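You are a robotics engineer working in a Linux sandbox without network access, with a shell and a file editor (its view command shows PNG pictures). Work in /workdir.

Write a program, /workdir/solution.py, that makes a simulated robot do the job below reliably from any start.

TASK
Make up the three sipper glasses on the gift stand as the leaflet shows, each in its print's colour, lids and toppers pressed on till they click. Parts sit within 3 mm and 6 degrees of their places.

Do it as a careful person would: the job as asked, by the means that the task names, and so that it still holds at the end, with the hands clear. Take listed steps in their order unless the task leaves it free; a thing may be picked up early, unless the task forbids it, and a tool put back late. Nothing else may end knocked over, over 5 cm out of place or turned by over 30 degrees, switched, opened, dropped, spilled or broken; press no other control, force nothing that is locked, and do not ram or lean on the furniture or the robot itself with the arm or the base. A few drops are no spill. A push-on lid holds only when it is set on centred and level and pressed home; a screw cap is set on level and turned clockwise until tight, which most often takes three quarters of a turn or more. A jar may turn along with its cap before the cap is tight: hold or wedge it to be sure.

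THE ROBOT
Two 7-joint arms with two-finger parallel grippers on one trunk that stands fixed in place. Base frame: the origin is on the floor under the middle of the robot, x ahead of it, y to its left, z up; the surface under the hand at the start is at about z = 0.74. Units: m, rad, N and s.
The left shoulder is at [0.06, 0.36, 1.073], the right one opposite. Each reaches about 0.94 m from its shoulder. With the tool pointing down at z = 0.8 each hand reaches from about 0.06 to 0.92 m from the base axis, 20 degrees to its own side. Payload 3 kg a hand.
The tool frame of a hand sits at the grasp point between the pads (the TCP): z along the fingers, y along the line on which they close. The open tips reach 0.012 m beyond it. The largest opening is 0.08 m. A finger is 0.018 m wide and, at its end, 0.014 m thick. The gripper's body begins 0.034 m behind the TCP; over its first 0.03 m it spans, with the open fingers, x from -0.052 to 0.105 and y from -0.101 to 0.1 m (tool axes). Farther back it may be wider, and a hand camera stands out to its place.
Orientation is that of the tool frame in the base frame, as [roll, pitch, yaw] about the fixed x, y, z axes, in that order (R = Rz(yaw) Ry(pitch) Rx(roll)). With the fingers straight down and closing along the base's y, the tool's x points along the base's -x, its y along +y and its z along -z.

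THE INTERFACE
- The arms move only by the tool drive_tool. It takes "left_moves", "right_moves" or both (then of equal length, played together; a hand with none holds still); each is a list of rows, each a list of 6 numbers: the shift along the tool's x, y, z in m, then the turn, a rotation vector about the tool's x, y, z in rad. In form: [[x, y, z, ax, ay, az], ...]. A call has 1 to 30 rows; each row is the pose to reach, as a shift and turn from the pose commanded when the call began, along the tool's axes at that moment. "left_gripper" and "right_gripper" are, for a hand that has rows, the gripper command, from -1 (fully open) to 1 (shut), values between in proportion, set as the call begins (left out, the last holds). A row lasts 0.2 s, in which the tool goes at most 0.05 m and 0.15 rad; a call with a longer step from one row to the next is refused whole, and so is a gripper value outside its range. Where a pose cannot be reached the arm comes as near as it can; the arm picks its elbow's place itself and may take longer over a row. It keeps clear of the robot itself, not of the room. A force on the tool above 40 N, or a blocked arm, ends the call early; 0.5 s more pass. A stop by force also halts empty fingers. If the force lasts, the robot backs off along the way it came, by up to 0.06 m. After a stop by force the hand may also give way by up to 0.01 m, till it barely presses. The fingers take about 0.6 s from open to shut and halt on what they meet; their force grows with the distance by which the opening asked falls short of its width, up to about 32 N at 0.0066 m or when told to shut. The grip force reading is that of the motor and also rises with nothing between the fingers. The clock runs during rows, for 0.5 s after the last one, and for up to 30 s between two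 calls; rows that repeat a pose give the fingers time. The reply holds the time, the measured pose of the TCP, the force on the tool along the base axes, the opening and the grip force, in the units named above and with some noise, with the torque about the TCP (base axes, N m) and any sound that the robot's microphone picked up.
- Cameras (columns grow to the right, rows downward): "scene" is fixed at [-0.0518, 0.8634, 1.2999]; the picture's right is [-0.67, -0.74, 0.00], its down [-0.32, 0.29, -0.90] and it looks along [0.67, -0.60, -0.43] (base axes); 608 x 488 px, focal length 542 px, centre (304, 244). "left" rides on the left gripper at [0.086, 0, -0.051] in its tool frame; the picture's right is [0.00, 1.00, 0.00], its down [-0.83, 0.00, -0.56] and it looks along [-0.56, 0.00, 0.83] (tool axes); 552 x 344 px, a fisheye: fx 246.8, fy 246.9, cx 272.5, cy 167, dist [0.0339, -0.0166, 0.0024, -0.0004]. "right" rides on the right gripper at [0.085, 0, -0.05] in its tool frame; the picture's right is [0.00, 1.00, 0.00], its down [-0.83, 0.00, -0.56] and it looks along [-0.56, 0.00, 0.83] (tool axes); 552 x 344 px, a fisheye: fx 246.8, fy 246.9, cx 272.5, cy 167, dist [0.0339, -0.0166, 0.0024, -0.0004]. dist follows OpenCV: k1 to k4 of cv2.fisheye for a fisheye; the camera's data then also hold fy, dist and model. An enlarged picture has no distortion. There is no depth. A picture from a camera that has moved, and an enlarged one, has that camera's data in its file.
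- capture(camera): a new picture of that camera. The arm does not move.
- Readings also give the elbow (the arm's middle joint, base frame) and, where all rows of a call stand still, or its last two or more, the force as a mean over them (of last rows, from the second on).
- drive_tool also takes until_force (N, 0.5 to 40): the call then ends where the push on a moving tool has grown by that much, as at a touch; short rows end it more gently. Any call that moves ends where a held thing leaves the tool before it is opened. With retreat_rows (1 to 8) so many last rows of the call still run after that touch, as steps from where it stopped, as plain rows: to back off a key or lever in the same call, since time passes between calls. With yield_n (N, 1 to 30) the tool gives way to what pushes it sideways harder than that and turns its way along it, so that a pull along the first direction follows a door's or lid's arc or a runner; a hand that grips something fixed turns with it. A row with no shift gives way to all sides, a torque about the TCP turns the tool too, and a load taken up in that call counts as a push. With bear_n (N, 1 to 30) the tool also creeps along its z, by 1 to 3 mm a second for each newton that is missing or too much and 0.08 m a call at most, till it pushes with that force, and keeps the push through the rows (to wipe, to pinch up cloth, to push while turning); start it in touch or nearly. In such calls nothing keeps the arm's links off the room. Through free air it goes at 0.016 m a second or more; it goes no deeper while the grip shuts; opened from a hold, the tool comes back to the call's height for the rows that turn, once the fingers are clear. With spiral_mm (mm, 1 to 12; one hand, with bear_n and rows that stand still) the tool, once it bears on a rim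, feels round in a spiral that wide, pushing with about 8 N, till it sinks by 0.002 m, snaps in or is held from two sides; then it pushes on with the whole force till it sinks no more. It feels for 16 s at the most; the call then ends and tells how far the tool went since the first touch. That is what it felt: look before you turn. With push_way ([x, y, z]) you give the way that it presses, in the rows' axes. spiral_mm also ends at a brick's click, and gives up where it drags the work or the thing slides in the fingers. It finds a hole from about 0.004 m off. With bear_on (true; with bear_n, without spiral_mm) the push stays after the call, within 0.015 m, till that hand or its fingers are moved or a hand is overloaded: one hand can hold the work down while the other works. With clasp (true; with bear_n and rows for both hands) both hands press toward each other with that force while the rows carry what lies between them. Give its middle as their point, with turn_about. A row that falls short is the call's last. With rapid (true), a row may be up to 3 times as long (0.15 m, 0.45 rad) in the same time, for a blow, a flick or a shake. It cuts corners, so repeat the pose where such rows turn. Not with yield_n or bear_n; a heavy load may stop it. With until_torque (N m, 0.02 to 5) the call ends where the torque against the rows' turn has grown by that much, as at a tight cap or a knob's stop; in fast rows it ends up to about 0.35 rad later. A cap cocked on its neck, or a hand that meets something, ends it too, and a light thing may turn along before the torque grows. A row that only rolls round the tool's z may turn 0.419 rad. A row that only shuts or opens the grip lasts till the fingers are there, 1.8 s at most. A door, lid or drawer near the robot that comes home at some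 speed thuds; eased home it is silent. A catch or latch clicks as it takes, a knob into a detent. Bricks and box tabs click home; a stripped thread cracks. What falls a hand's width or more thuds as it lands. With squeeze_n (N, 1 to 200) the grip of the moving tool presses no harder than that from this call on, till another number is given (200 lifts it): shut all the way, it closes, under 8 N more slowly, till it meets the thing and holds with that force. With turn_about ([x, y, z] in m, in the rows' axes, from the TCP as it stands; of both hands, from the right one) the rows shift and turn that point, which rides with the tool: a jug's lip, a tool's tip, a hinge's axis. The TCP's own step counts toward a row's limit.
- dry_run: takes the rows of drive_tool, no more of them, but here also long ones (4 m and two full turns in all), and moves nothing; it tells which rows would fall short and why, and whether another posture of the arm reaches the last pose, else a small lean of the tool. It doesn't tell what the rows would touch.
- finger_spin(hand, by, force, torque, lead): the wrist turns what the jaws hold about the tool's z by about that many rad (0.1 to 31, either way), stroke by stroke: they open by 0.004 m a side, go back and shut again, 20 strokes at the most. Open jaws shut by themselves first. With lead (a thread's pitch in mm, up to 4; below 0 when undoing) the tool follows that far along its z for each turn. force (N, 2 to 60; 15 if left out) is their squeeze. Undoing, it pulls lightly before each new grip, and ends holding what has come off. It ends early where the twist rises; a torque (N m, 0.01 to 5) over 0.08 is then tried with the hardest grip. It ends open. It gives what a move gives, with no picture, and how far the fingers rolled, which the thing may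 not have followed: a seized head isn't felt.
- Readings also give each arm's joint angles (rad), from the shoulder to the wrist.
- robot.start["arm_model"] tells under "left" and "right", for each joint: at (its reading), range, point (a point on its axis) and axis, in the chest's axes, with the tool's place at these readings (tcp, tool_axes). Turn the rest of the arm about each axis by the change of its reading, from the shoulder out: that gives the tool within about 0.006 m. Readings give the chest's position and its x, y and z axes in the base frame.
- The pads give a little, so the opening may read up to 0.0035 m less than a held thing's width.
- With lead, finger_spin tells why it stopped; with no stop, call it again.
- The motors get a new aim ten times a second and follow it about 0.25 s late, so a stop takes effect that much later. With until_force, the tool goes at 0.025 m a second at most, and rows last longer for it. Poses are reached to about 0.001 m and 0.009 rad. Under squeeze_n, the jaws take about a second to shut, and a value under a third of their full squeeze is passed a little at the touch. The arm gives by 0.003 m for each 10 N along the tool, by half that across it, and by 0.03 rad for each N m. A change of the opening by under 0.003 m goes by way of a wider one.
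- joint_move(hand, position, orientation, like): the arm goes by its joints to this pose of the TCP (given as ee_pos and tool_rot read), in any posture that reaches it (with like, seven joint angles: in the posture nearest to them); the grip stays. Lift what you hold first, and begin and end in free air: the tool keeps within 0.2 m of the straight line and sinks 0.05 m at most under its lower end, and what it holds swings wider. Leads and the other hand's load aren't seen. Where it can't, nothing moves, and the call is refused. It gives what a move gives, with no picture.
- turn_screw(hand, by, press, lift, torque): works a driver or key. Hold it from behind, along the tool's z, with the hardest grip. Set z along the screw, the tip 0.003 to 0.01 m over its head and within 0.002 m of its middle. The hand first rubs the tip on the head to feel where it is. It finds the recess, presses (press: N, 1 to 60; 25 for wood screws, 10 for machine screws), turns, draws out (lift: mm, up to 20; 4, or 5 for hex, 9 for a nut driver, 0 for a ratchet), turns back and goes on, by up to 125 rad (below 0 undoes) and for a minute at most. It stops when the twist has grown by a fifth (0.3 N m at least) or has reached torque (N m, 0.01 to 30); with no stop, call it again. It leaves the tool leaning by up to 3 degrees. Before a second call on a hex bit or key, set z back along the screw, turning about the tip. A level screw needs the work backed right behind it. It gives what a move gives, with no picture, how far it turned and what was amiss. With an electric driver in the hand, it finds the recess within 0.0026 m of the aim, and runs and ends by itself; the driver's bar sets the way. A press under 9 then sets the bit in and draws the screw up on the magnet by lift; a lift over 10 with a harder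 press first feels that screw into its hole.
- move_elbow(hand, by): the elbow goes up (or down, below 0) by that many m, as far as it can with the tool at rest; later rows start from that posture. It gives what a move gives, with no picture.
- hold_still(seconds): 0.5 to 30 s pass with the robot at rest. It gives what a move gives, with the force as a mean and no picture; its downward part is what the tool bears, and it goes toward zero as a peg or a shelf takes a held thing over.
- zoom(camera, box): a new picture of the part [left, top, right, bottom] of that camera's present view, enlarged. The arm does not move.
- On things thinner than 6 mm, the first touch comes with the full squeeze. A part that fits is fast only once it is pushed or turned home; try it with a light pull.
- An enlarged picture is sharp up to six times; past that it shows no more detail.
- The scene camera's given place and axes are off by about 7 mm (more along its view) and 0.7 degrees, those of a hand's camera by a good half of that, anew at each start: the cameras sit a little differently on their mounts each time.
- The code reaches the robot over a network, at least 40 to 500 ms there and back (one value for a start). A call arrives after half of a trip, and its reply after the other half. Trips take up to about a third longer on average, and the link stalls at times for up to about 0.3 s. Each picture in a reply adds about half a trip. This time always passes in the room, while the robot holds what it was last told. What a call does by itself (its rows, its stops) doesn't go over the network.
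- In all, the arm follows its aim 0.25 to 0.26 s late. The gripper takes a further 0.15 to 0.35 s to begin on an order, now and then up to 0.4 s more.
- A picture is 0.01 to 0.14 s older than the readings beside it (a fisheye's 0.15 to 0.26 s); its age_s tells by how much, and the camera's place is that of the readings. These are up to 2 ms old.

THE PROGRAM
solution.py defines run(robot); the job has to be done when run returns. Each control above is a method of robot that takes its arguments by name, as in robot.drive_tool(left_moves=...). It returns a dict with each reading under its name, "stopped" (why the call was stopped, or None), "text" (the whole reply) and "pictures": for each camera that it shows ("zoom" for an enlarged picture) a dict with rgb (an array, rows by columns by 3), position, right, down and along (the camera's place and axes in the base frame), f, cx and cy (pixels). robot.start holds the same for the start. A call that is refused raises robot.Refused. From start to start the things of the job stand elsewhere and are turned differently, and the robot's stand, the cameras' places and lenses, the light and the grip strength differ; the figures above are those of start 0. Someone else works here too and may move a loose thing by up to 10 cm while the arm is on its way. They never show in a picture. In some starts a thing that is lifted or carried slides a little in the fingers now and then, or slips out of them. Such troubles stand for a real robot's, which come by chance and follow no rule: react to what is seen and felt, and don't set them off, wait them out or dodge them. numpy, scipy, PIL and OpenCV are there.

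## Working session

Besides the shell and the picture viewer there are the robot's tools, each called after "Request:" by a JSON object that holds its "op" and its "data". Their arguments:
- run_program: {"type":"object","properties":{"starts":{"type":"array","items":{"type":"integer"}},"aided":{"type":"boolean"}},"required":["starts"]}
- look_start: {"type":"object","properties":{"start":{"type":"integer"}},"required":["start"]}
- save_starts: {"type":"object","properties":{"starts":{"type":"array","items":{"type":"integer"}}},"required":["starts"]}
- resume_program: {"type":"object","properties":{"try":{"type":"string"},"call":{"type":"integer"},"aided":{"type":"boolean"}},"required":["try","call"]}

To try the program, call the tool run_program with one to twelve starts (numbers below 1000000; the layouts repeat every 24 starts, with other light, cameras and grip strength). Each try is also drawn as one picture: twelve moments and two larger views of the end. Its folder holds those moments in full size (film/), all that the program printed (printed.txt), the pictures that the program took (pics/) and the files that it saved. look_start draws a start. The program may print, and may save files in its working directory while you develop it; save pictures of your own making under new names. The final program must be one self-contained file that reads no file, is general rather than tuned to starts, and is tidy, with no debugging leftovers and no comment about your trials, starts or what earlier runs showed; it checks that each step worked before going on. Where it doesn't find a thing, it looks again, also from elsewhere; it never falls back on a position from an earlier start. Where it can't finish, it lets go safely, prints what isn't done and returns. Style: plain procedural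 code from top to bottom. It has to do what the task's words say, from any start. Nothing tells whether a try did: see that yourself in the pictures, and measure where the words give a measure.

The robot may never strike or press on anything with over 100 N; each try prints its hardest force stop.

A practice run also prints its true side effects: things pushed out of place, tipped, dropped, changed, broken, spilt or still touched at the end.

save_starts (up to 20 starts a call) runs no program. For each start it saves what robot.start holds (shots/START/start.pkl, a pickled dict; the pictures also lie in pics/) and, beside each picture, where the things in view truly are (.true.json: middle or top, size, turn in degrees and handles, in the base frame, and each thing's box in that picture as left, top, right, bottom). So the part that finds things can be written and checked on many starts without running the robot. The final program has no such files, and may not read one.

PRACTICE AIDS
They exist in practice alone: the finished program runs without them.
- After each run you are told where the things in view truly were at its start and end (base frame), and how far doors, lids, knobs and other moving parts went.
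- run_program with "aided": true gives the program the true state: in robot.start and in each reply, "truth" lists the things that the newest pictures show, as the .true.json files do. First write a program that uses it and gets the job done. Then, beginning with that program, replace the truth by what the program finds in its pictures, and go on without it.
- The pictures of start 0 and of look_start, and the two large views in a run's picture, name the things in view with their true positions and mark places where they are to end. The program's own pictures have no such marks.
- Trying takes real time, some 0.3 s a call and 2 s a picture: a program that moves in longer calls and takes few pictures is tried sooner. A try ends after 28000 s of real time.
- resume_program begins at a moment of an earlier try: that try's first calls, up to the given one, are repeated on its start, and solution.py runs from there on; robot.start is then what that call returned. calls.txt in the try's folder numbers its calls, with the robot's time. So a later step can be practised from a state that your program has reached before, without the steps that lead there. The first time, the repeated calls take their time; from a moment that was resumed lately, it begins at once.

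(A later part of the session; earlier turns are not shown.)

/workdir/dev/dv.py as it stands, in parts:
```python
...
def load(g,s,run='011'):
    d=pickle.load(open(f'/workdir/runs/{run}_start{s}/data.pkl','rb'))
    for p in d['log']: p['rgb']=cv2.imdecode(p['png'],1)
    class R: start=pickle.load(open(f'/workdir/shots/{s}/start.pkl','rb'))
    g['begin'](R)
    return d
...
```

```bash
cd /workdir && cat dev/p5*
```

```text
# ------------------------------------------------------------------ looking around

SURVEY = {"left": (0.12, 0.36, 0.58), "right": (-0.05, -0.27)}
# Yaw and pitch (degrees), height of the tool and the target's place in the picture (degrees right, down).
MOUNT_VIEWS = [(-80, 0, 0.93, 0, 5), (-40, 0, 0.93, 28, -25), (-20, -15, 0.95, 0, 0), (0, 20, 1.08, 0, 0),
               (0, 28, 0.93, 0, 5), (40, 0, 0.93, -28, -25), (40, 0, 1.08, 25, -15), (80, 0, 0.93, 0, 5)]


def survey(shift):
    """Wide pictures of the whole table from above."""
    pictures = []
    for hand in HANDS:
        park(other_hand(hand))
        move(hand, rise(hand), gap=0)
        for x, pitch, ys in ((0.68 - shift, 3, SURVEY[hand]), (0.5 - shift, 15, SURVEY[hand][::-1])):
            for y in ys:
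                move(hand, [(np.array([x, y - SIDE[hand] * shift, HIGH]), tool(0, pitch))])
                pictures.append(develop(zoom(hand, [142, 0, 402, 260])))
    return pictures


def leaning_out(hand, p, R):
    """The orientation, leaning ever farther so as to reach out to the point."""
    across = np.cross(unit((p - shoulder(hand)) * [1, 1, 0]), UP)
    return [turn(across * lean) @ R for lean in np.radians(range(0, 50, 8))]


def go_to_view(hand, poses, gap, margin):
    """Take the first of the poses that the arm can get to, raised as far as it needs room. True if there is one."""
    points = obstacles()
    for pose in poses:
        pose = lifted(hand, pose, gap, points, margin=margin)
        if (reaches(hand, *pose) and is_free(hand, pose, gap, points) and can_take(hand, pose)
                and travel(hand, pose, gap)):
            return True
    return False


def measure_mount(hand, target):
    """Find how the camera sits on the hand, from views of one lid or boot. True if they agree."""
    park(other_hand(hand))
    offset, axes = state["mount"][hand]
    sightings = []
    for yaw, pitch, height, right, down in MOUNT_VIEWS:
        poses = []
        for R in leaning_out(hand, target["p"], tool(heading(target["p"] - shoulder(hand)) + np.radians(yaw), pitch)):
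            way = R @ axes @ np.r_[np.tan(np.radians([right, down])), 1]
            poses.append((target["p"] + way * (height + (R @ offset)[2] - target["p"][2]) / way[2] - R @ offset, R))
        if go_to_view(hand, poses, 0, 0.03):
            picture = develop(zoom_on(hand, target["p"], 0.055))
            part = best_match([picture], [target], grid(0.026, 0.0015), [6, 6, 6, 5, 5, 5])
            part = fit([picture], part, [20, 20, 20, 5, 5, 5])
            if part["score"] > 0.5:
                place, view = camera(picture)
                sightings.append((picture, (part["p"] - place) @ view))

    def misfit(x):
        state["mount_error"][hand] = x[:6]
        rows = [x[:3] / 0.006, x[3:6] / 0.01, (x[8:] - target["p"][2]) / 0.01]
        for picture, q in sightings:
            place, view = camera(picture)
            miss = (x[6:] - place) @ view - q
            along = miss @ unit(q)
            rows += [(miss - along * unit(q)) / 0.0002, [along / 0.003]]
        return np.concatenate(rows)

    result = least_squares(misfit, np.r_[np.zeros(6), target["p"]], loss="soft_l1", x_scale=1e-3)
    agreed = len(sightings) >= 7 and np.percentile(abs(misfit(result.x)), 90) < 3
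    state["mount_error"][hand] = result.x[:6] * agreed
    return agreed


def measure_mounts():
    """Measure the cameras' mounts that are still unknown, on the handiest targets first. True if one was."""
    targets = [part for part in others() if part["kind"] in ("lid", "boot") and part["score"] > FOUND]
    unknown = [hand for hand in HANDS if not state["mount_error"][hand].any()]
    return any([any(measure_mount(hand, target) for target in sorted(targets, key=lambda part: (
        np.linalg.norm(part["p"][:2] - [0.52, 0.2 * SIDE[hand]]) + tilt(part) / 200))[:4]) for hand in unknown])


def look_at(hand, part, R, distance, side):
    """Bring the camera near the part, the tool turned about as given, and take a picture of it."""
    middle = part["p"] + GRIPS[part["kind"]][0] * part["R"][:, 2]
    poses = [(middle + UP * distance / 2 - leaning @ [0, sign * side, distance / 2], leaning)
             for leaning in leaning_out(hand, middle, R) for sign in (1, -1)]
    go_to_view(hand, poses, max(GRIPS[part["kind"]][2] + SPARE, 0.04), 0.015)
    return develop(zoom_on(hand, surface(part)[::9], 0.022))


def track(pictures, part, guesses, shifts, doubt, known, frame=np.eye(3)):
    """The part near where it is expected, or from the wider guesses if that fits clearly better."""
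    near = best_match(pictures, [part], grid(0.002, 0.001), doubt, known, frame)
    far = best_match(pictures, guesses, shifts, doubt, known, frame)
    return far if far["score"] > 1.15 * near["score"] else near


def examine(hand, part, R, known):
    """Look at a part from two sides. Gives it as measured (or None) and the pictures."""
    park(other_hand(hand))
    kind, doubt = part["kind"], [3, 3, 3, 5, 5, 5]
    pictures = [look_at(hand, part, R, distance, side) for distance, side in ((0.11, 0.07), (0.07, 0))]
    rolls = np.radians(range(0, 60, 10) if kind == "topper" else [0])
    guesses = [dict(part, R=part["R"] @ turn(UP * roll)) for roll in rolls]
    if kind != "glass" or tilt(part) > 45:
        guesses += [flipped(guess) for guess in guesses]
    found = [best_match(pictures, guesses, cube(0.006, 0.0015), doubt, around(part, known))]
    if found[0]["score"] < SURE[kind]:
        found += [other for other in find(pictures, kind, part["colour"], known)
                  if kind != "glass" or np.linalg.norm(other["p"] - part["p"]) < 0.045]
    best = min(found, key=by_score)
    known = around(best, known)
    if kind == "straw" and straw_paint(pictures, best, BAND, known) > straw_paint(pictures, best, -BAND, known):
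        best = flipped(best)
    best = dict(fit(pictures, best, doubt, known), score=best["score"])
    still = fit(pictures[-1:], best, [0.5] * 6, known)["score"] > FOUND
    return (best if best["score"] > FOUND and still else None), pictures


def note(key, part):
    """Keep a part's pose in mind; a straw that stands on the table does so in a holder."""
    state["things"][key] = part
    foot = part["p"] - UP * half_height("straw")
    if key[0] == "straw" and abs(part["R"][2, 2]) > 0.99 and foot[2] < MAT + 0.006:
        state["things"]["holder", key[1]] = thing("holder", None, foot + UP * half_height("holder"))


def follow_stand(pictures):
    """If the stand has been moved, find it again and move what is on it along."""
    things = state["things"]
    stand, load = things[STAND], [things[key] for key in state["done"]]
    guesses = [dict(stand, R=turn(UP * yaw) @ stand["R"]) for yaw in np.radians(range(-30, 31, 2))]
    now = track(views_of(pictures, stand), stand, guesses, grid(0.11, 0.002), [3, 3, 0.1, 0.01, 0.01, 2], load)
    if not is_near((now["p"], now["R"]), (stand["p"], stand["R"]), 0.005, 2):
        for key in state["done"] | {STAND}:
            things[key] = carried((now["p"], now["R"]), in_hand((stand["p"], stand["R"]), things[key]))


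def find_painted(pictures):
    """Find the furniture, the stand and the coloured parts that are not on it yet."""
    things, done = state["things"], state["done"]
    state["leaflet"] = np.zeros((0, 3))
    state["table"] = find_table(pictures)
    state["leaflet"] = find_leaflet(pictures)
    loose = [key for key in itertools.product(("lid", "boot", "straw", "topper"), COLOURS) if key not in done]
    for key in loose + [STAND] * (not done):
        things.pop(key, None)
    if done:
        follow_stand(pictures)
    elif stand := find_stand(pictures):
        things[STAND] = stand
    for key in loose:
        known = [part for part in others() if part["kind"] != "glass" or "on" in part]
        for part in find(pictures, *key, known)[:1]:
            note(key, part)


def identify_glasses(pictures, colours):
    """Find the glasses of these colours and tell them apart by the colours of their prints."""
    things = state["things"]
    hints = find(pictures, "glass", None, others())
    glasses, evidence = [], []
    things.update({("hint", i): hint for i, hint in enumerate(hints) if hint["score"] > FOUND})
    for hint in hints:
        if len(glasses) == len(colours) or any(np.linalg.norm(hint["p"] - glass["p"]) < 0.045 for glass in glasses):
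            continue
        hand = min(HANDS, key=lambda hand: np.linalg.norm(hint["p"] - shoulder(hand)))
        known = [part for key, part in things.items() if key[0] != "hint"] + glasses
        glass, views = examine(hand, hint, tool(heading(hint["p"] - shoulder(hand))), known)
        if glass:
            glasses.append(glass)
            evidence.append(sum(print_marks(view, glass) for view in views))
    for key in [key for key in things if key[0] == "hint"]:
        del things[key]
    if len(glasses) == len(colours):
        order = max(itertools.permutations(colours), key=lambda order: sum(
            np.log(marks[COLOURS.index(colour)] + 30) for marks, colour in zip(evidence, order)))
        things.update({("glass", colour): dict(glass, colour=colour) for glass, colour in zip(glasses, order)})


def find_glasses(pictures):
    """Check that the known loose glasses are where they were, and look for the others."""
    things = state["things"]
    for key in [key for key in things if key[0] == "glass" and key not in state["done"]]:
        seen = best_match(views_of(pictures, things[key]), [things[key]], cube(0.003, 0.0015), [2] * 6)
        if seen["score"] < 0.7 * things[key]["score"]:
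            del things[key]
    missing = [colour for colour in COLOURS if ("glass", colour) not in things]
    if missing:
        identify_glasses(pictures, missing)


def look_around():
    """Survey the table and take stock, from other places again if something is missing. True if nothing is."""
    for shift in (0, 0.06, 0.12):
        pictures = survey(shift)
        find_painted(pictures)
        if measure_mounts():
            find_painted(pictures)
        state["mats"] = find_mats(pictures, others())
        find_glasses(pictures)
        if all(key in state["things"] for key in ORDER + [STAND]):
            return True
    return False


# ------------------------------------------------------------------ handling a part

def holds(job):
    return abs(finger_gap(job["hand"]) - GRIPS[job["key"][0]][2] + 0.001) < 0.0035


def let_go(job):
    """Open the fingers and rise straight off the part."""
    set_fingers(job["hand"], GRIPS[job["key"][0]][2] + SPARE)
    move(job["hand"], [raised(measured(job["hand"]), 0.035)])


def approach(key, early):
    """Choose a hand for the part, measure the part with that hand's camera and plan the job. None if that fails."""
    hands = list(HANDS)
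    while hands:
        park(*HANDS)
        job = plan(key, early, hands)
        part = job and examine(job["hand"], state["things"][key], job["pose"][1], others(key))[0]
        if part is None:
            return None
        note(key, part)
        hands.remove(job["hand"])
        job = plan(key, early, [job["hand"]])
        if job:
            return job
    return None


def grip(job):
    """Come down on the part and shut the fingers. True if they hold it; the job then tells how."""
    hand, pose, part = job["hand"], job["pose"], state["things"][job["key"]]
    gap = GRIPS[part["kind"]][2] + SPARE
    above = raised(pose, surface(part)[:, 2].max() - hand_corners(pose, gap)[:6, :, 2].min() + 0.008)
    if not (travel(hand, above, gap) and move(hand, [above])):
        return False
    if lower(hand, measured(hand)[0][2] - pose[0][2], 3):
        move(hand, [raised(measured(hand), 0.001)])
    if measured(hand)[0][2] < pose[0][2] + 0.004:
        set_fingers(hand, 0)
    held = job["held"] = in_hand(measured(hand), part)
    held["p"][1] = 0
    held["R"] = turn(shortest_turn(held["R"][:, 2], held["R"][:, 2] * [1, 0, 1])) @ held["R"]
    return holds(job)


def check_grip(job, also=()):
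    """Measure how the part sits in the fingers now. Gives the picture with the part left out."""
    held, pose = job["held"], measured(job["hand"])
    part = carried(pose, held)
    picture = develop(zoom_on(job["hand"], np.vstack([surface(part)[::9], *also]), 0.008))
    rolls = np.radians([0, -20, 20] if held["kind"] == "topper" else [0])
    swings = np.radians(np.arange(-24, 25, 2 if held["kind"] in ("straw", "glass") else 6))
    guesses = [carried((pose[0], pose[1] @ turn([0, swing, 0])), dict(held, R=held["R"] @ turn(UP * roll)))
               for swing in swings for roll in rolls]
    shifts = grid(0.008, 0.001)[:, [0, 2, 1]] * [held["kind"] != "straw", 1, 1]
    doubt = [0.4 if held["kind"] == "straw" else 1.5, 0.7, 2, 1.5, 3, 6]
    alike = [other for other in others(job["key"]) if other["colour"] == held["colour"] and other["kind"] != "glass"]
    part = track([picture], part, guesses, shifts @ pose[1].T, doubt, around(part, alike), pose[1])
    if part["score"] > HINT:
        job["held"] = in_hand(pose, part)
    return blanked(picture, cover(picture, surface(part), 0.001))


def set_down(job):
    """Stand or lay the held part on a free spot of the table. True if it got there."""
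    hand, key = job["hand"], job["key"]
    for height in (0.03, 0.016):
        pose = best_put(hand, job["held"], job["goal"], obstacles(key))[1]
        if not (pose and travel(hand, raised(pose, height), held=job["held"]) and holds(job)):
            return False
        check_grip(job)
    lower(hand, 0.021, 2.5)
    state["things"][key] = carried(measured(hand), job["held"])
    return holds(job)


def find_support(pictures, below, key):
    """The support as the pictures show it, or None."""
    support = state["things"][below]
    doubt = [3, 3, 2, 0.2, 0.2, 1] if below == STAND else [3, 3, 2, 1, 1, 0.1]
    support = track(pictures, support, [support], cube(0.008, 0.001), doubt, around(support, others(below, key)))
    return support if support["score"] > 0.8 * FOUND else None


def push_in(job):
    """Lower the held part into its seat, and press a lid or topper till it clicks. True if it got there."""
    hand, held, goal = job["hand"], job["held"], job["goal"]

    def short():
        return carried(measured(hand), held)["p"][2] - goal["p"][2]

    line_up(hand, held["p"] - half_height(held["kind"]) * held["R"][:, 2], goal["mouth"])
    state["heard"] = ""
    touched = lower(hand, short() + 0.006, 3)
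    if held["kind"] not in ("lid", "topper"):
        return touched and abs(short()) < 0.0035
    if "snap" not in state["heard"] and short() < DEPTHS[goal["on"][0]] - 0.002:
        lower(hand, short() + 0.008, 15)
    return "snap" in state["heard"]


def insert(job):
    """Line the held part up over its support by eye and push it in. True if it went all the way."""
    hand, key, below, things = job["hand"], job["key"], job["goal"]["on"], state["things"]
    pictures = []
    for attempt in range(10):
        held, points = job["held"], obstacles(key)
        pose = best_put(hand, held, job["goal"], points)[1]
        if pose is None:
            return False
        over = raised(pose, DEPTHS[below[0]] + 0.006)
        if attempt == 0:
            views = [lifted(hand, (over[0] + over[1] @ [-0.03, side, 0], over[1]), finger_gap(hand), points, held)
                     for side in (0.035, -0.035)]
            view = min(views, key=lambda view: view[0][2] + stretch(hand, *view) / 10)
            arrived = travel(hand, within_reach(hand, *view), held=held)
        elif attempt == 1 or not is_near(measured(hand), over, 0.15, 9):
            arrived = travel(hand, over, held=held)
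        else:
            arrived = move(hand, [raised(measured(hand), max(0, over[0][2] - measured(hand)[0][2])), over])
        if not (arrived and holds(job)):
            return False
        pictures = pictures[:1] + [check_grip(job, [job["goal"]["mouth"] + 0.03 * circle(8)])]
        support = find_support(pictures, below, key)
        if support is None:
            return False
        things[below] = support
        job["goal"] = seated(key, below, support)
        if attempt > 0 and tilt(carried(measured(hand), job["held"])) < 2 and push_in(job):
            things[key] = job["goal"]
            return holds(job)
    return False


def deliver(job):
    return insert(job) if "on" in job["goal"] else set_down(job)


def put_aside(job):
    """Set a part that did not get to its place, and is still held, down where it does no harm."""
    for _, job["goal"] in sorted(rests(job["key"], obstacles(job["key"])), key=lambda rest: rest[0]):
        if not holds(job) or deliver(job):
            return
    lower(job["hand"], measured(job["hand"])[0][2] - TABLE, 2.5)


def sits_right(job):
    """Look whether the part that was just let go sits on its place."""
    hand, key, goal = job["hand"], job["key"], job["goal"]

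    def at_home(part):
        return part and part["score"] > FOUND and np.linalg.norm(part["p"] - goal["p"]) < 0.003 and tilt(part) < 5

    move(hand, [raised(measured(hand), 0.02)])
    picture = develop(zoom_on(hand, surface(goal)[::9], 0.015))
    seen = track([picture], goal, [goal], grid(0.008, 0.001), [2, 2, 1, 3, 3, 3], around(goal, others(key)))
    if not at_home(seen):
        seen = examine(hand, goal, measured(hand)[1], others(key))[0]
    state["things"][key] = seen or goal
    return at_home(seen)


def bring(key, early=False):
    """Take one part to its place, or if it is early for that, to a free spot. True when it is there."""
    state["failed"] = []
    for _ in range(8):
        job = state["job"] = approach(key, early)
        if job:
            gripped = grip(job)
            arrived = gripped and deliver(job)
            if gripped and not arrived:
                put_aside(job)
            let_go(job)
            if arrived and (early or job["goal"].get("on") == home(key)["on"] and sits_right(job)):
                return True
            if arrived:
                continue
            state["failed"].append(job["put"] if gripped else job["pose"])
        if not look_around():
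            return False
    return False


def make_up_glasses():
    """The leaflet's steps in their order; a part that a step would box in is moved out of the way before it."""
    for number, key in enumerate(ORDER):
        if key[1] == COLOURS[0]:
            for later in ORDER[number + 1:]:
                park(*HANDS)
                if boxed_in(later):
                    bring(later, early=True)
        if not bring(key):
            return
        state["done"].add(key)


def run(machine):
    begin(machine)
    state.update(things={}, done=set(), failed=[], job=None, mats=np.zeros(CELLS.shape[:2]))
    try:
        if look_around():
            make_up_glasses()
    except robot.Refused as refusal:
        print(f"The robot refused a call: {refusal}")
        if state["job"] and "held" in state["job"]:
            put_aside(state["job"])
            let_go(state["job"])
    park(*HANDS)
    for kind, colour in ORDER:
        if (kind, colour) not in state["done"]:
            print(f"Not done: the {colour} {kind} is not in its place.")
```

```bash
cd /workdir && cat dev/dbg.py; cat dev/rp.py; sed -n 296,310p dev/p2.py; ls dev runs | head -120
```

```text
# ---- development wrappers
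import time as _time, pickle as _pickle, traceback as _tb
np.set_printoptions(precision=4, suppress=True, linewidth=200)
_D = dict(n=0, t0=_time.time(), truth=[], log=[], k=0, out=open('log.txt', 'w'))
_KIND = {'glass boot': 'boot', 'sipper lid': 'lid', 'straw topper': 'topper', 'straw': 'straw', 'sipper glass': 'glass', 'gift stand': 'stand'}
def _p(*a):
    print('%4d %4d' % (_time.time() - _D['t0'], state['reply'].get('clock', 0)), *a, file=_D['out'], flush=True)
def _truth(part):
    c = [t for t in _D['truth'] if [v for k, v in _KIND.items() if t['name'].endswith(k)][:1] == [part['kind']] and (part['kind'] in ('glass', 'stand') or t['name'].startswith(part['colour']))]
    return min(c, key=lambda t: np.linalg.norm(t['centre'] - part['p'])) if c else None
def _err(part):
    if part is None: return 'None'
    t = _truth(part)
    s = '%s %s sc%d tilt%.1f' % ((part['colour'] or '-')[:3], part['kind'], 100 * part.get('score', 0), tilt(part))
    return s + (' err%s/%d' % (((part['p'] - t['centre'] - UP * .003 * (part['kind'] == 'stand')) * 1000).round(1), t['tilt']) if t else ' at %s' % part['p'].round(3))
def _save(tag, pictures, parts, known=()):
    ims = []
    for pic in pictures:
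        im = np.clip(pic['rgb'] * 1.25, 0, 255).astype(np.uint8)
        for part in parts:
            if part:
                for u in outline(pic, part, known)[1]: cv2.circle(im, (int(u[0] * 8), int(u[1] * 8)), 6, (0, 255, 0), -1, cv2.LINE_AA, 3)
        ims.append(cv2.resize(im, (552, 552)))
    _D['k'] += 1
    cv2.imwrite('d%03d_%s.jpg' % (_D['k'], tag), np.hstack(ims)[..., ::-1])
    return 'd%03d' % _D['k']
def _light(x):
    if isinstance(x, dict) and 'rgb' in x: return {k: v for k, v in x.items() if k in ('position', 'axes', 'f', 'cx', 'cy', 'hand', 'pose', 'gap', 'n', 'truth')}
    if isinstance(x, (list, tuple)): return type(x)(map(_light, x))
    return x
def _snap(tag, *a):
    _D['log'].append((tag, _D['k'] + 1, _pickle.dumps((_light(a), {k: state[k] for k in ('things', 'done', 'mount_error', 'table') if k in state}))))
def _wrap(name):
    def deco(f):
        g = globals()[name]
        globals()[name] = lambda *a, **k: f(g, *a, **k)
    return deco
def _watch(truth):
    cur = _D.get('key')
    for t in truth:
        if 'glass' == t['name'].split()[-1] or 'centre' not in t: continue
        old = _D.setdefault('seen', {}).get(t['name'])
        twins = sum(u['name'] == t['name'] for u in truth) > 1 or 'holder' in t['name']
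        if old is not None and not twins and np.linalg.norm(np.subtract(old['centre'], t['centre'])) > 0.004:
            mine = any(t['name'].startswith(k[1]) and t['name'].endswith(k[0]) for k in _D.get('touched', []))
            if not mine: _p('!! TRUTH moved', t['name'], old['centre'], '>', t['centre'], t['tilt'])
        _D['seen'][t['name']] = t
class _Rob:
    def __init__(s, r): s.r = r; s.start = r.start; s.Refused = r.Refused
    def __getattr__(s, n):
        def call(**k):
            r = getattr(s.r, n)(**k)
            if n == 'zoom': _D['truth'] = r.get('truth', []); _watch(_D['truth'])
            if n == 'dry_run': _D['dry'] = _D.get('dry', 0) + 1
            if n == 'drive_tool' and (r['stopped'] and 'as was asked' not in r['stopped'] or r.get('heard', 'snap') != 'snap'): _p('!! drive:', (r['stopped'] or '')[:160], r.get('heard', ''))
            return r
        return call
@_wrap('zoom')
def _(g, *a):
    pic = g(*a); pic['n'] = _D['n']; pic['truth'] = _D['truth']; _D['n'] += 1; _D['log'].append(('pic', pic['n'], _light(pic))); return pic
@_wrap('move')
def _(g, hand, way, *a, **k):
    r = g(hand, way, *a, **k)
    if not r: _p('!! move failed', hand, way[-1][0].round(3), measured(hand)[0].round(3), 'gap', finger_gap(hand), state['reply']['text'][:0])
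    return r
@_wrap('go_to_view')
def _(g, *a):
    r = g(*a)
    if not r: _p('!! no view')
    return r
_ls = least_squares
def least_squares(f, x, **k):
    r = _ls(f, x, **k); _D['res'] = abs(f(r.x)); _D['x'] = r.x; return r
@_wrap('measure_mount')
def _(g, hand, target):
    r = g(hand, target); e = _D['x']
    _p('mount' if r else '!! mount', hand, r, (e[:3] * 1000).round(1), np.degrees(e[3:6]).round(2), 'n', (len(_D['res']) - 7) // 4, 'res', np.percentile(_D['res'], [50, 90, 100]).round(1), _err(dict(target, p=e[6:])), target['p'].round(2)); return r
@_wrap('find_painted')
def _(g, pictures):
    _snap('stock', pictures); g(pictures)
@_wrap('find_glasses')
def _(g, pictures):
    _snap('glasses', pictures); g(pictures); miss = [k for k in ORDER if k not in state['things']]
    _p('!! stock' if miss or _D.get('key') else 'stock', np.array(state['table']), 'missing', miss, ' '.join('%s%s:%d%s' % (k[0][0], (k[1] or '-')[:2], 100 * v.get('score', 0), '/%d' % tilt(v) if tilt(v) > 8 else '') for k, v in state['things'].items() if k not in state['done'] and k[0] != 'holder'))
@_wrap('print_marks')
def _(g, *a):
    r = g(*a); _p('   marks', r.round()); return r
@_wrap('examine')
def _(g, hand, part, R, known):
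    r = g(hand, part, R, known); _snap('examine', r[1], part, known, r[0]); far = r[0] is None or np.linalg.norm(r[0]['p'] - part['p']) > 0.008
    _p('!! examine' if far else '  examine', hand, _err(r[0]), 'moved %.1f' % (1000 * np.linalg.norm(r[0]['p'] - part['p'])) if r[0] else '', _save('examine', r[1], [r[0] or part], around(part, known))); return r
def _desc(h, P):
    return '%d/%d' % (np.degrees(wrist_turn(h, *P)), angle(P[1][:, 2], -UP) * np.sign(P[1][2, 0]))
@_wrap('approach')
def _(g, key, early):
    _D['key'] = key; _p('PICK', key, 'early' * early); _snap('pick', key); job = g(key, early)
    if not job: _p('!! no job', key)
    return job
@_wrap('grip')
def _(g, job):
    _D.setdefault('touched', []).append(job['key']); _snap('job', job); r = g(job); h = job['hand']
    _p('  picked' if r else '!! pick failed', job['key'], h, _desc(h, job['pose']), '>', _desc(h, job['put']), job['goal'].get('on', 'rest%d' % tilt(job['goal'])), 'gap', finger_gap(h), 'off', ((measured(h)[0] - job['pose'][0]) * 1000).round(1), 'held', (job['held']['p'] * 1000).round(1) if 'held' in job else '')
    return r
@_wrap('check_grip')
def _(g, job, *a):
    held = job['held']; pic = g(job, *a); new = job['held']; _snap('grip', pic, held, new); part = carried(measured(job['hand']), new)
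    odd = new is held or np.linalg.norm(new['p'] - held['p']) > 0.003 or angle(new['R'][:, 2], held['R'][:, 2]) > 3
    _p('!! grip' if odd else '  grip', _err(part), 'shift', ((new['p'] - held['p']) * 1000).round(1), 'turn %.1f' % angle(new['R'][:, 2], held['R'][:, 2]), _save('grip', [dict(pic, clear=pic['clear'] * 0 + 1)], [part])); return pic
@_wrap('find_support')
def _(g, pictures, below, key):
    old = state['things'][below]; _snap('support', pictures, below, key); r = g(pictures, below, key)
    _p('  support' if r and np.linalg.norm(r['p'] - old['p']) < 0.005 else '!! support', _err(r), 'shift', ((r['p'] - old['p']) * 1000).round(1) if r else '', _save('support', pictures, [r or old], around(old, others(below, key)))); return r
@_wrap('push_in')
def _(g, job):
    r = g(job); c = carried(measured(job['hand']), job['held'])
    _p('  PUSH' if r else '!! PUSH', job['key'], r, ((c['p'] - job['goal']['p']) * 1000).round(1), state['heard'], state['reply'][job['hand'] + '_ft_force']); return r
@_wrap('set_down')
def _(g, job):
    r = g(job); c = carried(measured(job['hand']), job['held']); _p('!  set down', job['key'], r, 'tilt', int(tilt(job['goal'])), ((c['p'] - job['goal']['p']) * 1000).round(1)); return r
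@_wrap('put_aside')
def _(g, job):
    _p('!! put aside', job['key'], 'holds', holds(job)); _snap('aside', job); g(job)
@_wrap('sits_right')
def _(g, job):
    r = g(job); new = state['things'][job['key']]
    _p('  sits' if r else '!! sits', bool(r), _err(new), 'off', ((new['p'] - job['goal']['p']) * 1000).round(1)); return r
@_wrap('run')
def _(g, machine):
    try: g(_Rob(machine))
    except Exception: print(_tb.format_exc()[-700:]); _p('!!', _tb.format_exc())
    _p('!  END', len(state['done']), 'pics', _D['n'], 'dry', _D.get('dry'))
    _pickle.dump(dict(log=_D['log'], state={k: v for k, v in state.items() if k not in ('reply',)}), open('log.pkl', 'wb'))
"""replay helper: r=Run('015_start2'); tag,args=r.snap(51)"""
from dv import *
from PIL import Image
class Run:
    def __init__(s,name,g=None):
        s.g=g or lib('p1','p2','p3','p4','p5'); s.dir=f'/workdir/runs/{name}/'
        d=pickle.load(open(s.dir+'log.pkl','rb')); s.log=d['log']; s.state=d['state']
        s.files=sorted(glob.glob(s.dir+'pics/*zoom*.png'),key=lambda f:int(os.path.basename(f).split('_')[0]))
        s.g['state'].clear(); s.g['state'].update(s.state); s.g['state'].setdefault('failed',[])
        s.g['can_take']=lambda *a:True
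    def pic(s,p):
        return s.g['develop'](dict(p,rgb=np.array(Image.open(s.files[p['n']]).convert('RGB'))))
    def full(s,x):
        if isinstance(x,dict) and 'axes' in x and 'n' in x: return s.pic(x)
        if isinstance(x,(list,tuple)): return type(x)(map(s.full,x))
        return x
    def snaps(s,tag): return [e for e in s.log if e[0]==tag]
    def use(s,e):
        a,st=pickle.loads(e[2]); s.g['state'].update(st); return s.full(a)
    def snap(s,tag,k): return s.use([e for e in s.log if e[0]==tag and e[1]==k][-1])
            cv2.fillConvexPoly(within, cv2.convexHull(pixels - [left, top]), 1)
            drawn[pixels[:, 1] - top, pixels[:, 0] - left] = 1
            reach = 1.6 + 0.0006 / pixel_size(picture, part["p"])
            near = cv2.distanceTransform(1 - drawn, cv2.DIST_L2, 3) < reach
            within &= picture["masks"][part["colour"]][top:top + height, left:left + width]
            explained += (strong * within * near).sum()
            total += (strong * within).sum()
    return explained / total


def best_match(pictures, guesses, shifts, doubt, others=(), frame=np.eye(3), tries=3):
    """Slide every guess over the pictures, fit the most promising ones and give the best."""
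    def judged(part):
        if part["kind"] == "glass" or not part["colour"]:
            return part
dev:
base0.py
dbg.py
dbgplan.py
dims.py
dv.py
ev1.py
ev2.py
evplan.py
lint.py
mkstock.py
mont.py
p1.py
p2.py
p3.py
p4.py
p5.py
ref.pkl
refcal.py
rp.py

runs:
002_start0
004_start1
005_start1
006_start1
007_start1
008_start4
009_start4
010_start4
011_start0
011_start1
011_start10
011_start2
011_start5
011_start7
011_start8
011_start9
012_start1
013_start1
013_start2
014_start1
015_start2
015_start4
016_start0
016_start1
016_start10
016_start11
016_start26
016_start28
016_start3
016_start5
016_start6
016_start7
016_start8
016_start9
017_start6
018_start6
```

```bash
cd /workdir && W=170 ./an 016 9 45; echo ----; W=170 ./an 016 0 30
```

```text
65 !! no view
85 mount left True [ 4.7 0.5 -5.1] [-0.09 -0.02 0.1 ] n 7 res [0.2 0.8 1.3] pur lid sc66 tilt0.5 err[-0.2 -1. -0.1]/0 [0.52 0.16 0.74]
129 mount right True [ 2.5 2.1 -0.1] [-0.01 0.46 0.32] n 8 res [0.2 0.6 2.7] yel lid sc70 tilt1.9 err[-0.5 -1.4 -0.9]/0 [ 0.66 -0.14 0.75]
189 !! examine right None d002
220 !! examine left - glass sc45 tilt85.3 err[ 0.7 0.3 -3.4]/90 moved 13.9 d003
331 !! PUSH boot purple False [-0.6 0.8 5.9] [0.8 -1.0 0.5]
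526 !! grip pur glass sc56 tilt4.8 err[-0.3 -0.4 -5. ]/175 shift [ 1. -0.8 -1.3] turn 5.0 d023
535 ! set down glass purple True tilt 0 [-0.3 -0.1 -4.6]
581 !! PUSH glass purple False [ 0.9 -0.2 18.4] [0.6 0.2 -0.6]
708 ! set down glass yellow True tilt 0 [-0.1 0.8 1.4]
752 !! grip yel glass sc49 tilt3.7 err[ 0.5 -1.6 -7.7]/179 shift [-1. -0.3 5.4] turn 3.6 d043
755 !! grip yel glass sc48 tilt23.9 err[-4.6 2.8 -7.7]/177 shift [ 7.6 -0.1 -1.4] turn 23.9 d045
774 !! PUSH glass yellow False [0.2 0.3 8.8] [0.6 -0.2 -0.5]
776 !! grip yel glass sc43 tilt0.2 err[ 5.1 -0.2 -8.6]/153 shift [-3.9 -0.3 2.5] turn 0.3 d049
785 !! PUSH glass yellow False [ 0.1 -0.1 6.6] [-0.3 0.2 -0.2]
787 !! grip yel glass sc45 tilt0.5 err[-0.4 -1.8 -9.3]/153 shift [ 4.7 -0.1 -2.2] turn 0.3 d051
795 !! PUSH glass yellow False [ 0.9 -1.7 8.3] [-0.2 0.2 0.8]
798 !! grip yel glass sc44 tilt0.1 err[-3.2 -1. -8.7]/153 shift [ 2.8 0.4 -1.7] turn 0.2 d053
806 !! PUSH glass yellow False [-1. -0.9 8. ] [-0.4 -0.2 0.8]
808 !! grip yel glass sc47 tilt0.2 err[-8.4 -3.7 -8.9]/153 shift [ 4.8 -1.1 -2.5] turn 0.2 d055
816 !! PUSH glass yellow False [-0.1 -0.2 10.9] [0.1 -0.6 0.4]
820 !! grip yel glass sc48 tilt0.2 err[-9.6 -7.3 -9.2]/153 shift [ 2.8 -0.1 -1.3] turn 0.1 d057
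828 !! PUSH glass yellow False [ 0.1 -0.9 12.1] [0.0 0.1 0.7]
837 !! PUSH glass yellow False [ 0.2 0.1 13.2] [0.4 0.0 0.7]
837 !! put aside glass yellow holds True
847 !! grip yel glass sc38 tilt0.5 err[-12.3 -2.2 -9.1]/153 shift [-3.3 -0.3 2. ] turn 0.4 d062
852 ! set down glass yellow True tilt 0 [ 4. -0.9 -2.2]
937 !! stock [ 0.394 1.084 -0.526 0.582] missing [] s-:64 lpu:57 lpi:61 lye:70 spu:63 spi:56 sye:49 tpu:57 tpi:48 tye:53 gye:48
985 !! PUSH glass yellow False [-0.6 0.1 17.4] [0.6 0.1 -0.8]
993 !! PUSH glass yellow False [ 1.3 0.4 17.5] [-0.9 0.0 0.1]
1001 !! PUSH glass yellow False [-0.6 0.4 17. ] [0.3 0.7 -0.9]
1052 !! drive: stopped in row 7 left hand: the held thing left the tool; the commanded pose is now the measured one 
1054 !! move failed left [0.616 0.119 0.878] [0.546 0.155 0.878] gap 0.0 
1054 !! put aside lid purple holds False
1095 !! stock [ 0.394 1.084 -0.582 0.582] missing [] s-:64 lpu:71 lpi:62 lye:69 spu:61 spi:53 sye:50 tpu:56 tpi:50 tye:52
1158 !! PUSH lid purple False [-1. -0.5 9.2] [-0.3 -0.3 0.5]
1168 !! PUSH lid purple False [-0.9 0.3 9.7] [0.2 0.9 0.9]
1176 !! PUSH lid purple False [ 0. -0.3 9.6] [-1.2 -0.1 0.9]
1183 !! PUSH lid purple False [0.4 0.6 9.6] [0.4 0.3 0.7]
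1191 !! PUSH lid purple False [0.5 0.5 9.7] [-0.8 0.4 0.0]
1199 !! PUSH lid purple False [-0.2 0.3 9.6] [-0.3 -0.2 1.8]
1206 !! PUSH lid purple False [0.4 0.2 9.4] [-0.1 -0.2 -0.1]
1214 !! PUSH lid purple False [0.6 0. 9.7] [0.3 -0.5 0.6]
1222 !! PUSH lid purple False [-0.2 -1. 10.6] [-0.1 -0.2 0.6]
1222 !! put aside lid purple holds True
----
55 !! no view
82 mount left True [ -0.7 -4.2 -10.7] [0.14 0.06 0.24] n 7 res [0.2 0.7 1.8] pin lid sc66 tilt0.4 err[-0.7 0.7 0.8]/0 [0.52 0.11 0.74]
131 mount right True [ 1.8 -0.7 -11. ] [-0.08 0.16 0.43] n 8 res [0.1 0.6 1.8] pur lid sc70 tilt2.2 err[-0.8 0.5 -1.2]/0 [0.45 0.02 0.74]
618 !! drive: stopped in row 8 left hand: the held thing left the tool; the commanded pose is now the measured one 
621 !! move failed left [0.617 0.221 0.877] [0.517 0.11 0.877] gap 0.0 
621 !! put aside lid purple holds False
667 !! stock [ 0.398 1.088 -0.506 0.682] missing [] s-:64 lpu:38 lpi:72 lye:63 spu:43 spi:48 sye:43 tpu:53 tpi:37/70 tye:49/9
717 !! examine left None d035
717 !! no job lid purple
765 !! stock [ 0.398 1.088 -0.506 0.682] missing [] s-:64 lpu:33/174 lpi:70 lye:63 spu:43 spi:47 sye:45 tpu:53 tpi:37/70 tye:49
852 ! set down lid purple True tilt 180 [-0.2 0.4 0.8]
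899 !! grip pur lid sc30 tilt69.8 err[ 3.1 -10.9 3.7]/90 shift [-12.5 -0. 4.4] turn 20.5 d040
911 ! set down lid purple True tilt 90 [-0.3 1.1 1.1]
942 !! examine left pur lid sc30 tilt179.2 err[-0.6 0.5 0.4]/180 moved 22.8 d042
966 !! grip pur lid sc26 tilt69.3 err[ 1.8 -9. 3.6]/90 shift [-9.8 -0.5 3. ] turn 20.7 d043
973 !! grip pur lid sc31 tilt90.3 err[12.7 -3.6 -0.1]/110 shift [-3.6 0.2 1.1] turn 3.3 d044
977 ! set down lid purple True tilt 90 [ 3.1 -0.1 1.4]
1005 !! examine left pur lid sc32 tilt179.7 err[0.2 0.7 0. ]/180 moved 25.2 d045
1036 ! set down lid purple True tilt 90 [-0.5 -0.1 1.1]
1123 !! PUSH lid purple False [0.5 0.1 5.3] [-0.4 0.1 0.5]
1206 !! drive: stopped in row 7 right hand: the arm was blocked forearm on something outside; the commanded pose is now the measured one 
1208 !! move failed right [ 0.756 -0.284 0.864] [ 0.754 -0.283 0.888] gap 0.0633 
1221 !! drive: stopped in row 3 right hand: the arm was blocked forearm on something outside; the commanded pose is now the measured one 
1222 !! move failed right [ 0.692 -0.254 0.778] [ 0.693 -0.254 0.808] gap 0.0633 
1222 !! pick failed lid yellow right -55/0 > -20/0 glass yellow gap 0.0633 off [ 0.7 0.5 51.7] held 
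1273 !! stock [ 0.398 1.088 -0.506 0.682] missing [] s-:64 lye:63 spu:42 spi:43 sye:43 tpu:53 tpi:37/70 tye:50
1312 !! drive: stopped in row 7 right hand: the arm was blocked forearm on something outside; the commanded pose is now the measured one 
1314 !! move failed right [ 0.762 -0.26 0.864] [ 0.762 -0.258 0.885] gap 0.064 
1326 !! drive: stopped in row 2 right hand: the arm was blocked forearm on something outside; the commanded pose is now the measured one 
1328 !! move failed right [ 0.692 -0.254 0.777] [ 0.693 -0.254 0.813] gap 0.064 
```

```bash
cd /workdir && W=150 ./an 016 10 22; echo ----; W=150 ./an 016 11 22; ls runs/016_start1 runs/016_start8; free -m; nproc
```

```text
65 !! no view
86 mount left True [-5.5 0.2 0.1] [ 0.09 -0.05 -0.22] n 7 res [0.2 0.5 1. ] pur boot sc53 tilt0.9 err[-0.7 0.5 0.6]/0 [0.55 0.39 0.76]
162 mount right True [ 0.8 -1.1 -1.6] [0.55 0.55 0.13] n 8 res [0.2 0.5 1. ] yel lid sc75 tilt1.2 err[-0.7 1.5 -1. ]/0 [ 0.6 -0.09 0.76]
207 !! examine left None d001
259 !! examine right None d004
259 !! stock [ 0.49 1.18 -0.506 0.682] missing [glass purple glass pink glass yellow] s-:63 lpu:73 lpi:68 lye:74 bpu:58 bpi:63 bye:61 spu:53 spi:51 sy
772 !! drive: stopped in row 2 right hand: the arm was blocked forearm on something outside; the commanded pose is now the measured one 
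774 !! move failed right [ 0.775 -0.272 0.866] [ 0.824 -0.294 0.866] gap 0.0636 
774 !! drive: stopped in row 2 right hand: the arm was blocked; the commanded pose is now the measured one 
776 !! move failed right [ 0.775 -0.272 0.866] [ 0.823 -0.291 0.863] gap 0.0636 
776 !! drive: stopped in row 2 right hand: the arm was blocked; the commanded pose is now the measured one 
778 !! move failed right [ 0.77 -0.272 0.863] [ 0.805 -0.274 0.861] gap 0.0636 
782 !! drive: stopped in row 2 right hand: the arm was blocked; the commanded pose is now the measured one 
786 !! move failed right [ 0.775 -0.272 0.824] [ 0.771 -0.274 0.825] gap 0.0636 
786 !! pick failed lid pink right -63/0 > -19/0 glass pink gap 0.0636 off [-3.8 -1.6 69. ] held 
834 !! stock [ 0.49 1.18 -0.506 0.682] missing [] s-:56 lpi:62 lye:77 spu:53 spi:52 sye:47 tpu:55/179 tpi:53 tye:51
875 !! drive: stopped in row 2 right hand: the arm was blocked; the commanded pose is now the measured one 
876 !! move failed right [ 0.775 -0.272 0.825] [ 0.773 -0.269 0.852] gap 0.0634 
878 !! drive: stopped in row 2 right hand: the arm was blocked forearm on something outside; the commanded pose is now the measured one 
880 !! move failed right [ 0.775 -0.272 0.825] [ 0.777 -0.272 0.85 ] gap 0.0634 
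883 !! drive: stopped in row 2 right hand: the arm was blocked; the commanded pose is now the measured one 
887 !! move failed right [ 0.775 -0.272 0.825] [ 0.772 -0.273 0.826] gap 0.0634 
----
79 !! no view
103 mount left True [-3.3 -2.7 -1.6] [0.18 0.19 0.11] n 7 res [0.2 0.5 1.4] pur lid sc65 tilt1.0 err[ 0.6 -0.2 -0.5]/0 [0.39 0.25 0.75]
120 !! no view
138 !! no view
144 !! mount right False [ 2.2 -2.9 -4.5] [ 0.56 -0.36 0.1 ] n 6 res [0.3 0.6 1. ] pin lid sc63 tilt0.4 err[ 1.2 -0.2 -1.5]/0 [ 0.45 -0.29 0.74]
188 !! mount right False [ 1.7 -3.6 -4.5] [ 0.44 -0.23 0.16] n 5 res [0.2 0.7 1.6] yel boot sc54 tilt10.9 err[ 1. -0.3 -1.2]/0 [0.39 0.07 0.75]
237 mount right True [ 2.2 -2.5 -4.8] [ 0.6 -0.37 0.06] n 8 res [0.2 0.6 1. ] yel lid sc67 tilt0.9 err[ 1.1 -0.6 -1.5]/0 [0.65 0.14 0.75]
237 !! drive: stopped in row 20 right hand: the arm was blocked; the commanded pose is now the measured one 
273 !! move failed right [ 0.36 -0.38 1.08] [ 0.425 -0.301 1.081] gap 0.0 
284 !! drive: stopped in row 4 right hand: the arm was blocked; the commanded pose is now the measured one 
287 !! move failed right [ 0.36 -0.38 1.08] [ 0.403 -0.328 1.079] gap 0.0 
295 !! drive: stopped in row 3 right hand: the arm was blocked; the commanded pose is now the measured one 
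297 !! move failed right [ 0.36 -0.38 1.08] [ 0.402 -0.329 1.08 ] gap 0.0 
297 !! no view
297 !! no view
297 !! examine left None d003
297 !! drive: stopped in row 3 right hand: the arm was blocked; the commanded pose is now the measured one 
301 !! move failed right [ 0.36 -0.38 1.08] [ 0.4 -0.33 1.08] gap 0.0 
301 !! no view
301 !! no view
301 !! examine left None d004
318 !! examine right None d005
runs/016_start1:
calls.txt
film
film.png
log.txt
pics
printed.txt
solution.py

runs/016_start8:
calls.txt
film
film.png
log.txt
pics
printed.txt
solution.py
               total        used        free      shared  buff/cache   available
Mem:            3984         310        3722          13         151        3673
Swap:              0           0           0
2
```

```bash
cd /workdir && ls shots shots/0 shots/0/pics; python3 - <<'P'
import json
for s in range(12):
    try:
        t=json.load(open(f'shots/{s}/pics/000_scene.true.json'))
    except Exception as e:
        print(s,e); continue
    t=t if isinstance(t,list) else t.get('things',t)
    names=set(x['name'] for x in t)
    print(s,[ (x['name'],x.get('centre',x.get('top')),x.get('size')) for x in t if not any(k in x['name'] for k in ('boot','lid','straw','glass','stand'))])
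P
```

```text
shots:
0
1
10
11
2
24
25
26
27
3
4
5
6
7
8
9

shots/0:
pics
start.pkl

shots/0/pics:
000_left.json
000_left.png
000_left.true.json
000_right.json
000_right.png
000_right.true.json
000_scene.json
000_scene.png
000_scene.true.json
0 []
1 []
2 []
3 []
4 []
5 []
6 []
7 []
8 []
9 []
10 []
11 []
```

View /workdir/start0/pics/000_scene.png

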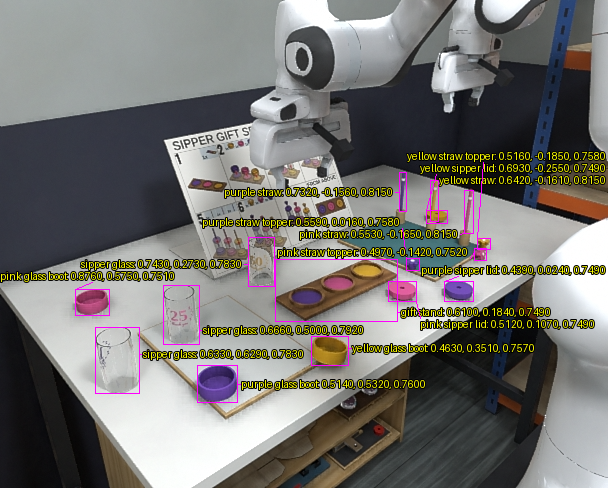

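```bash
cd /workdir && cat dev/mont.py dev/dv.py py; python3 - <<'P'
import pickle, numpy as np, cv2
ims=[]
for s in (0,3,5,6,10,11):
    d=pickle.load(open(f'shots/{s}/start.pkl','rb'))
    p=d['pictures']['scene']; print(s,np.round(p['position'],3),np.round(p['along'],2),p['f'])
    im=p['rgb'][0:420,330:608]
    ims.append(cv2.resize(im,None,fx=1.3,fy=1.3))
cv2.imwrite('/tmp/m.png',np.vstack([np.hstack(ims[:3]),np.hstack(ims[3:])])[...,::-1])
P
```

```text
import sys, numpy as np
from PIL import Image
def mont(ims,cols,out,scale=1):
    ims=[np.array(Image.open(i).convert('RGB')) if isinstance(i,str) else i for i in ims]
    h=max(i.shape[0] for i in ims); w=max(i.shape[1] for i in ims)
    rows=-(-len(ims)//cols)
    M=np.zeros((rows*h,cols*w,3),np.uint8)
    for k,i in enumerate(ims): M[k//cols*h:k//cols*h+i.shape[0],k%cols*w:k%cols*w+i.shape[1]]=i
    im=Image.fromarray(M)
    if scale!=1: im=im.resize((int(im.width*scale),int(im.height*scale)),Image.LANCZOS)
    im.save(out)
if __name__=='__main__':
    mont(sys.argv[4:],int(sys.argv[2]),sys.argv[1],float(sys.argv[3]))
import sys,pickle,glob,time,importlib,os
import numpy as np,cv2
sys.path.insert(0,'/workdir/dev')
from mont import mont
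np.set_printoptions(precision=4,suppress=True,linewidth=160)
def lib(*parts):
    g={}
    src='\n\n'.join(open(f'/workdir/dev/{p}.py').read().strip('\n')+'\n' for p in parts)
    fn=f'/tmp/_lib{os.getpid()%2}.py'
    open(fn,'w').write(src)
    exec(compile(src,fn,'exec'),g); return g
def load(g,s,run='011'):
    d=pickle.load(open(f'/workdir/runs/{run}_start{s}/data.pkl','rb'))
    for p in d['log']: p['rgb']=cv2.imdecode(p['png'],1)
    class R: start=pickle.load(open(f'/workdir/shots/{s}/start.pkl','rb'))
    g['begin'](R)
    return d
KIND={'glass boot':'boot','sipper lid':'lid','straw topper':'topper','straw':'straw','sipper glass':'glass','gift stand':'stand'}
def kind(t):
    for k,v in KIND.items():
        if t['name'].endswith(k): return v
def colour(t):
    c=t['name'].split()[0]
    return c if c in('purple','pink','yellow') else None
def draw(g,pic,items,gain=1.3,others=(),size=6):
    im=np.clip(pic['rgb']*gain,0,255).astype(np.uint8).copy()
    for part in items:
        for u in g['outline'](pic,part,others)[1]: cv2.circle(im,(int(u[0]*8),int(u[1]*8)),size,(0,255,0),-1,cv2.LINE_AA,3)
    return im
def label(im,s,y=20):
    cv2.putText(im,s,(5,y),0,0.7,(255,0,0),2); return im
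STARTS=[0,1,2,5,7,8,9,10]
#!/bin/bash
PYTHONPATH=/workdir/dev:$PYTHONPATH exec python3 "$@"
0 [-0.052  0.863  1.3  ] [ 0.67 -0.6  -0.43] 542.3
3 [0.551 1.366 1.313] [ 0.14 -0.92 -0.35] 670.4
5 [0.272 1.406 1.354] [ 0.18 -0.91 -0.39] 670.4
6 [0.199 0.97  1.233] [ 0.38 -0.82 -0.43] 548.9
10 [0.05  1.23  1.323] [ 0.48 -0.8  -0.36] 670.4
11 [-0.009  0.886  1.131] [ 0.65 -0.72 -0.26] 594.9
```

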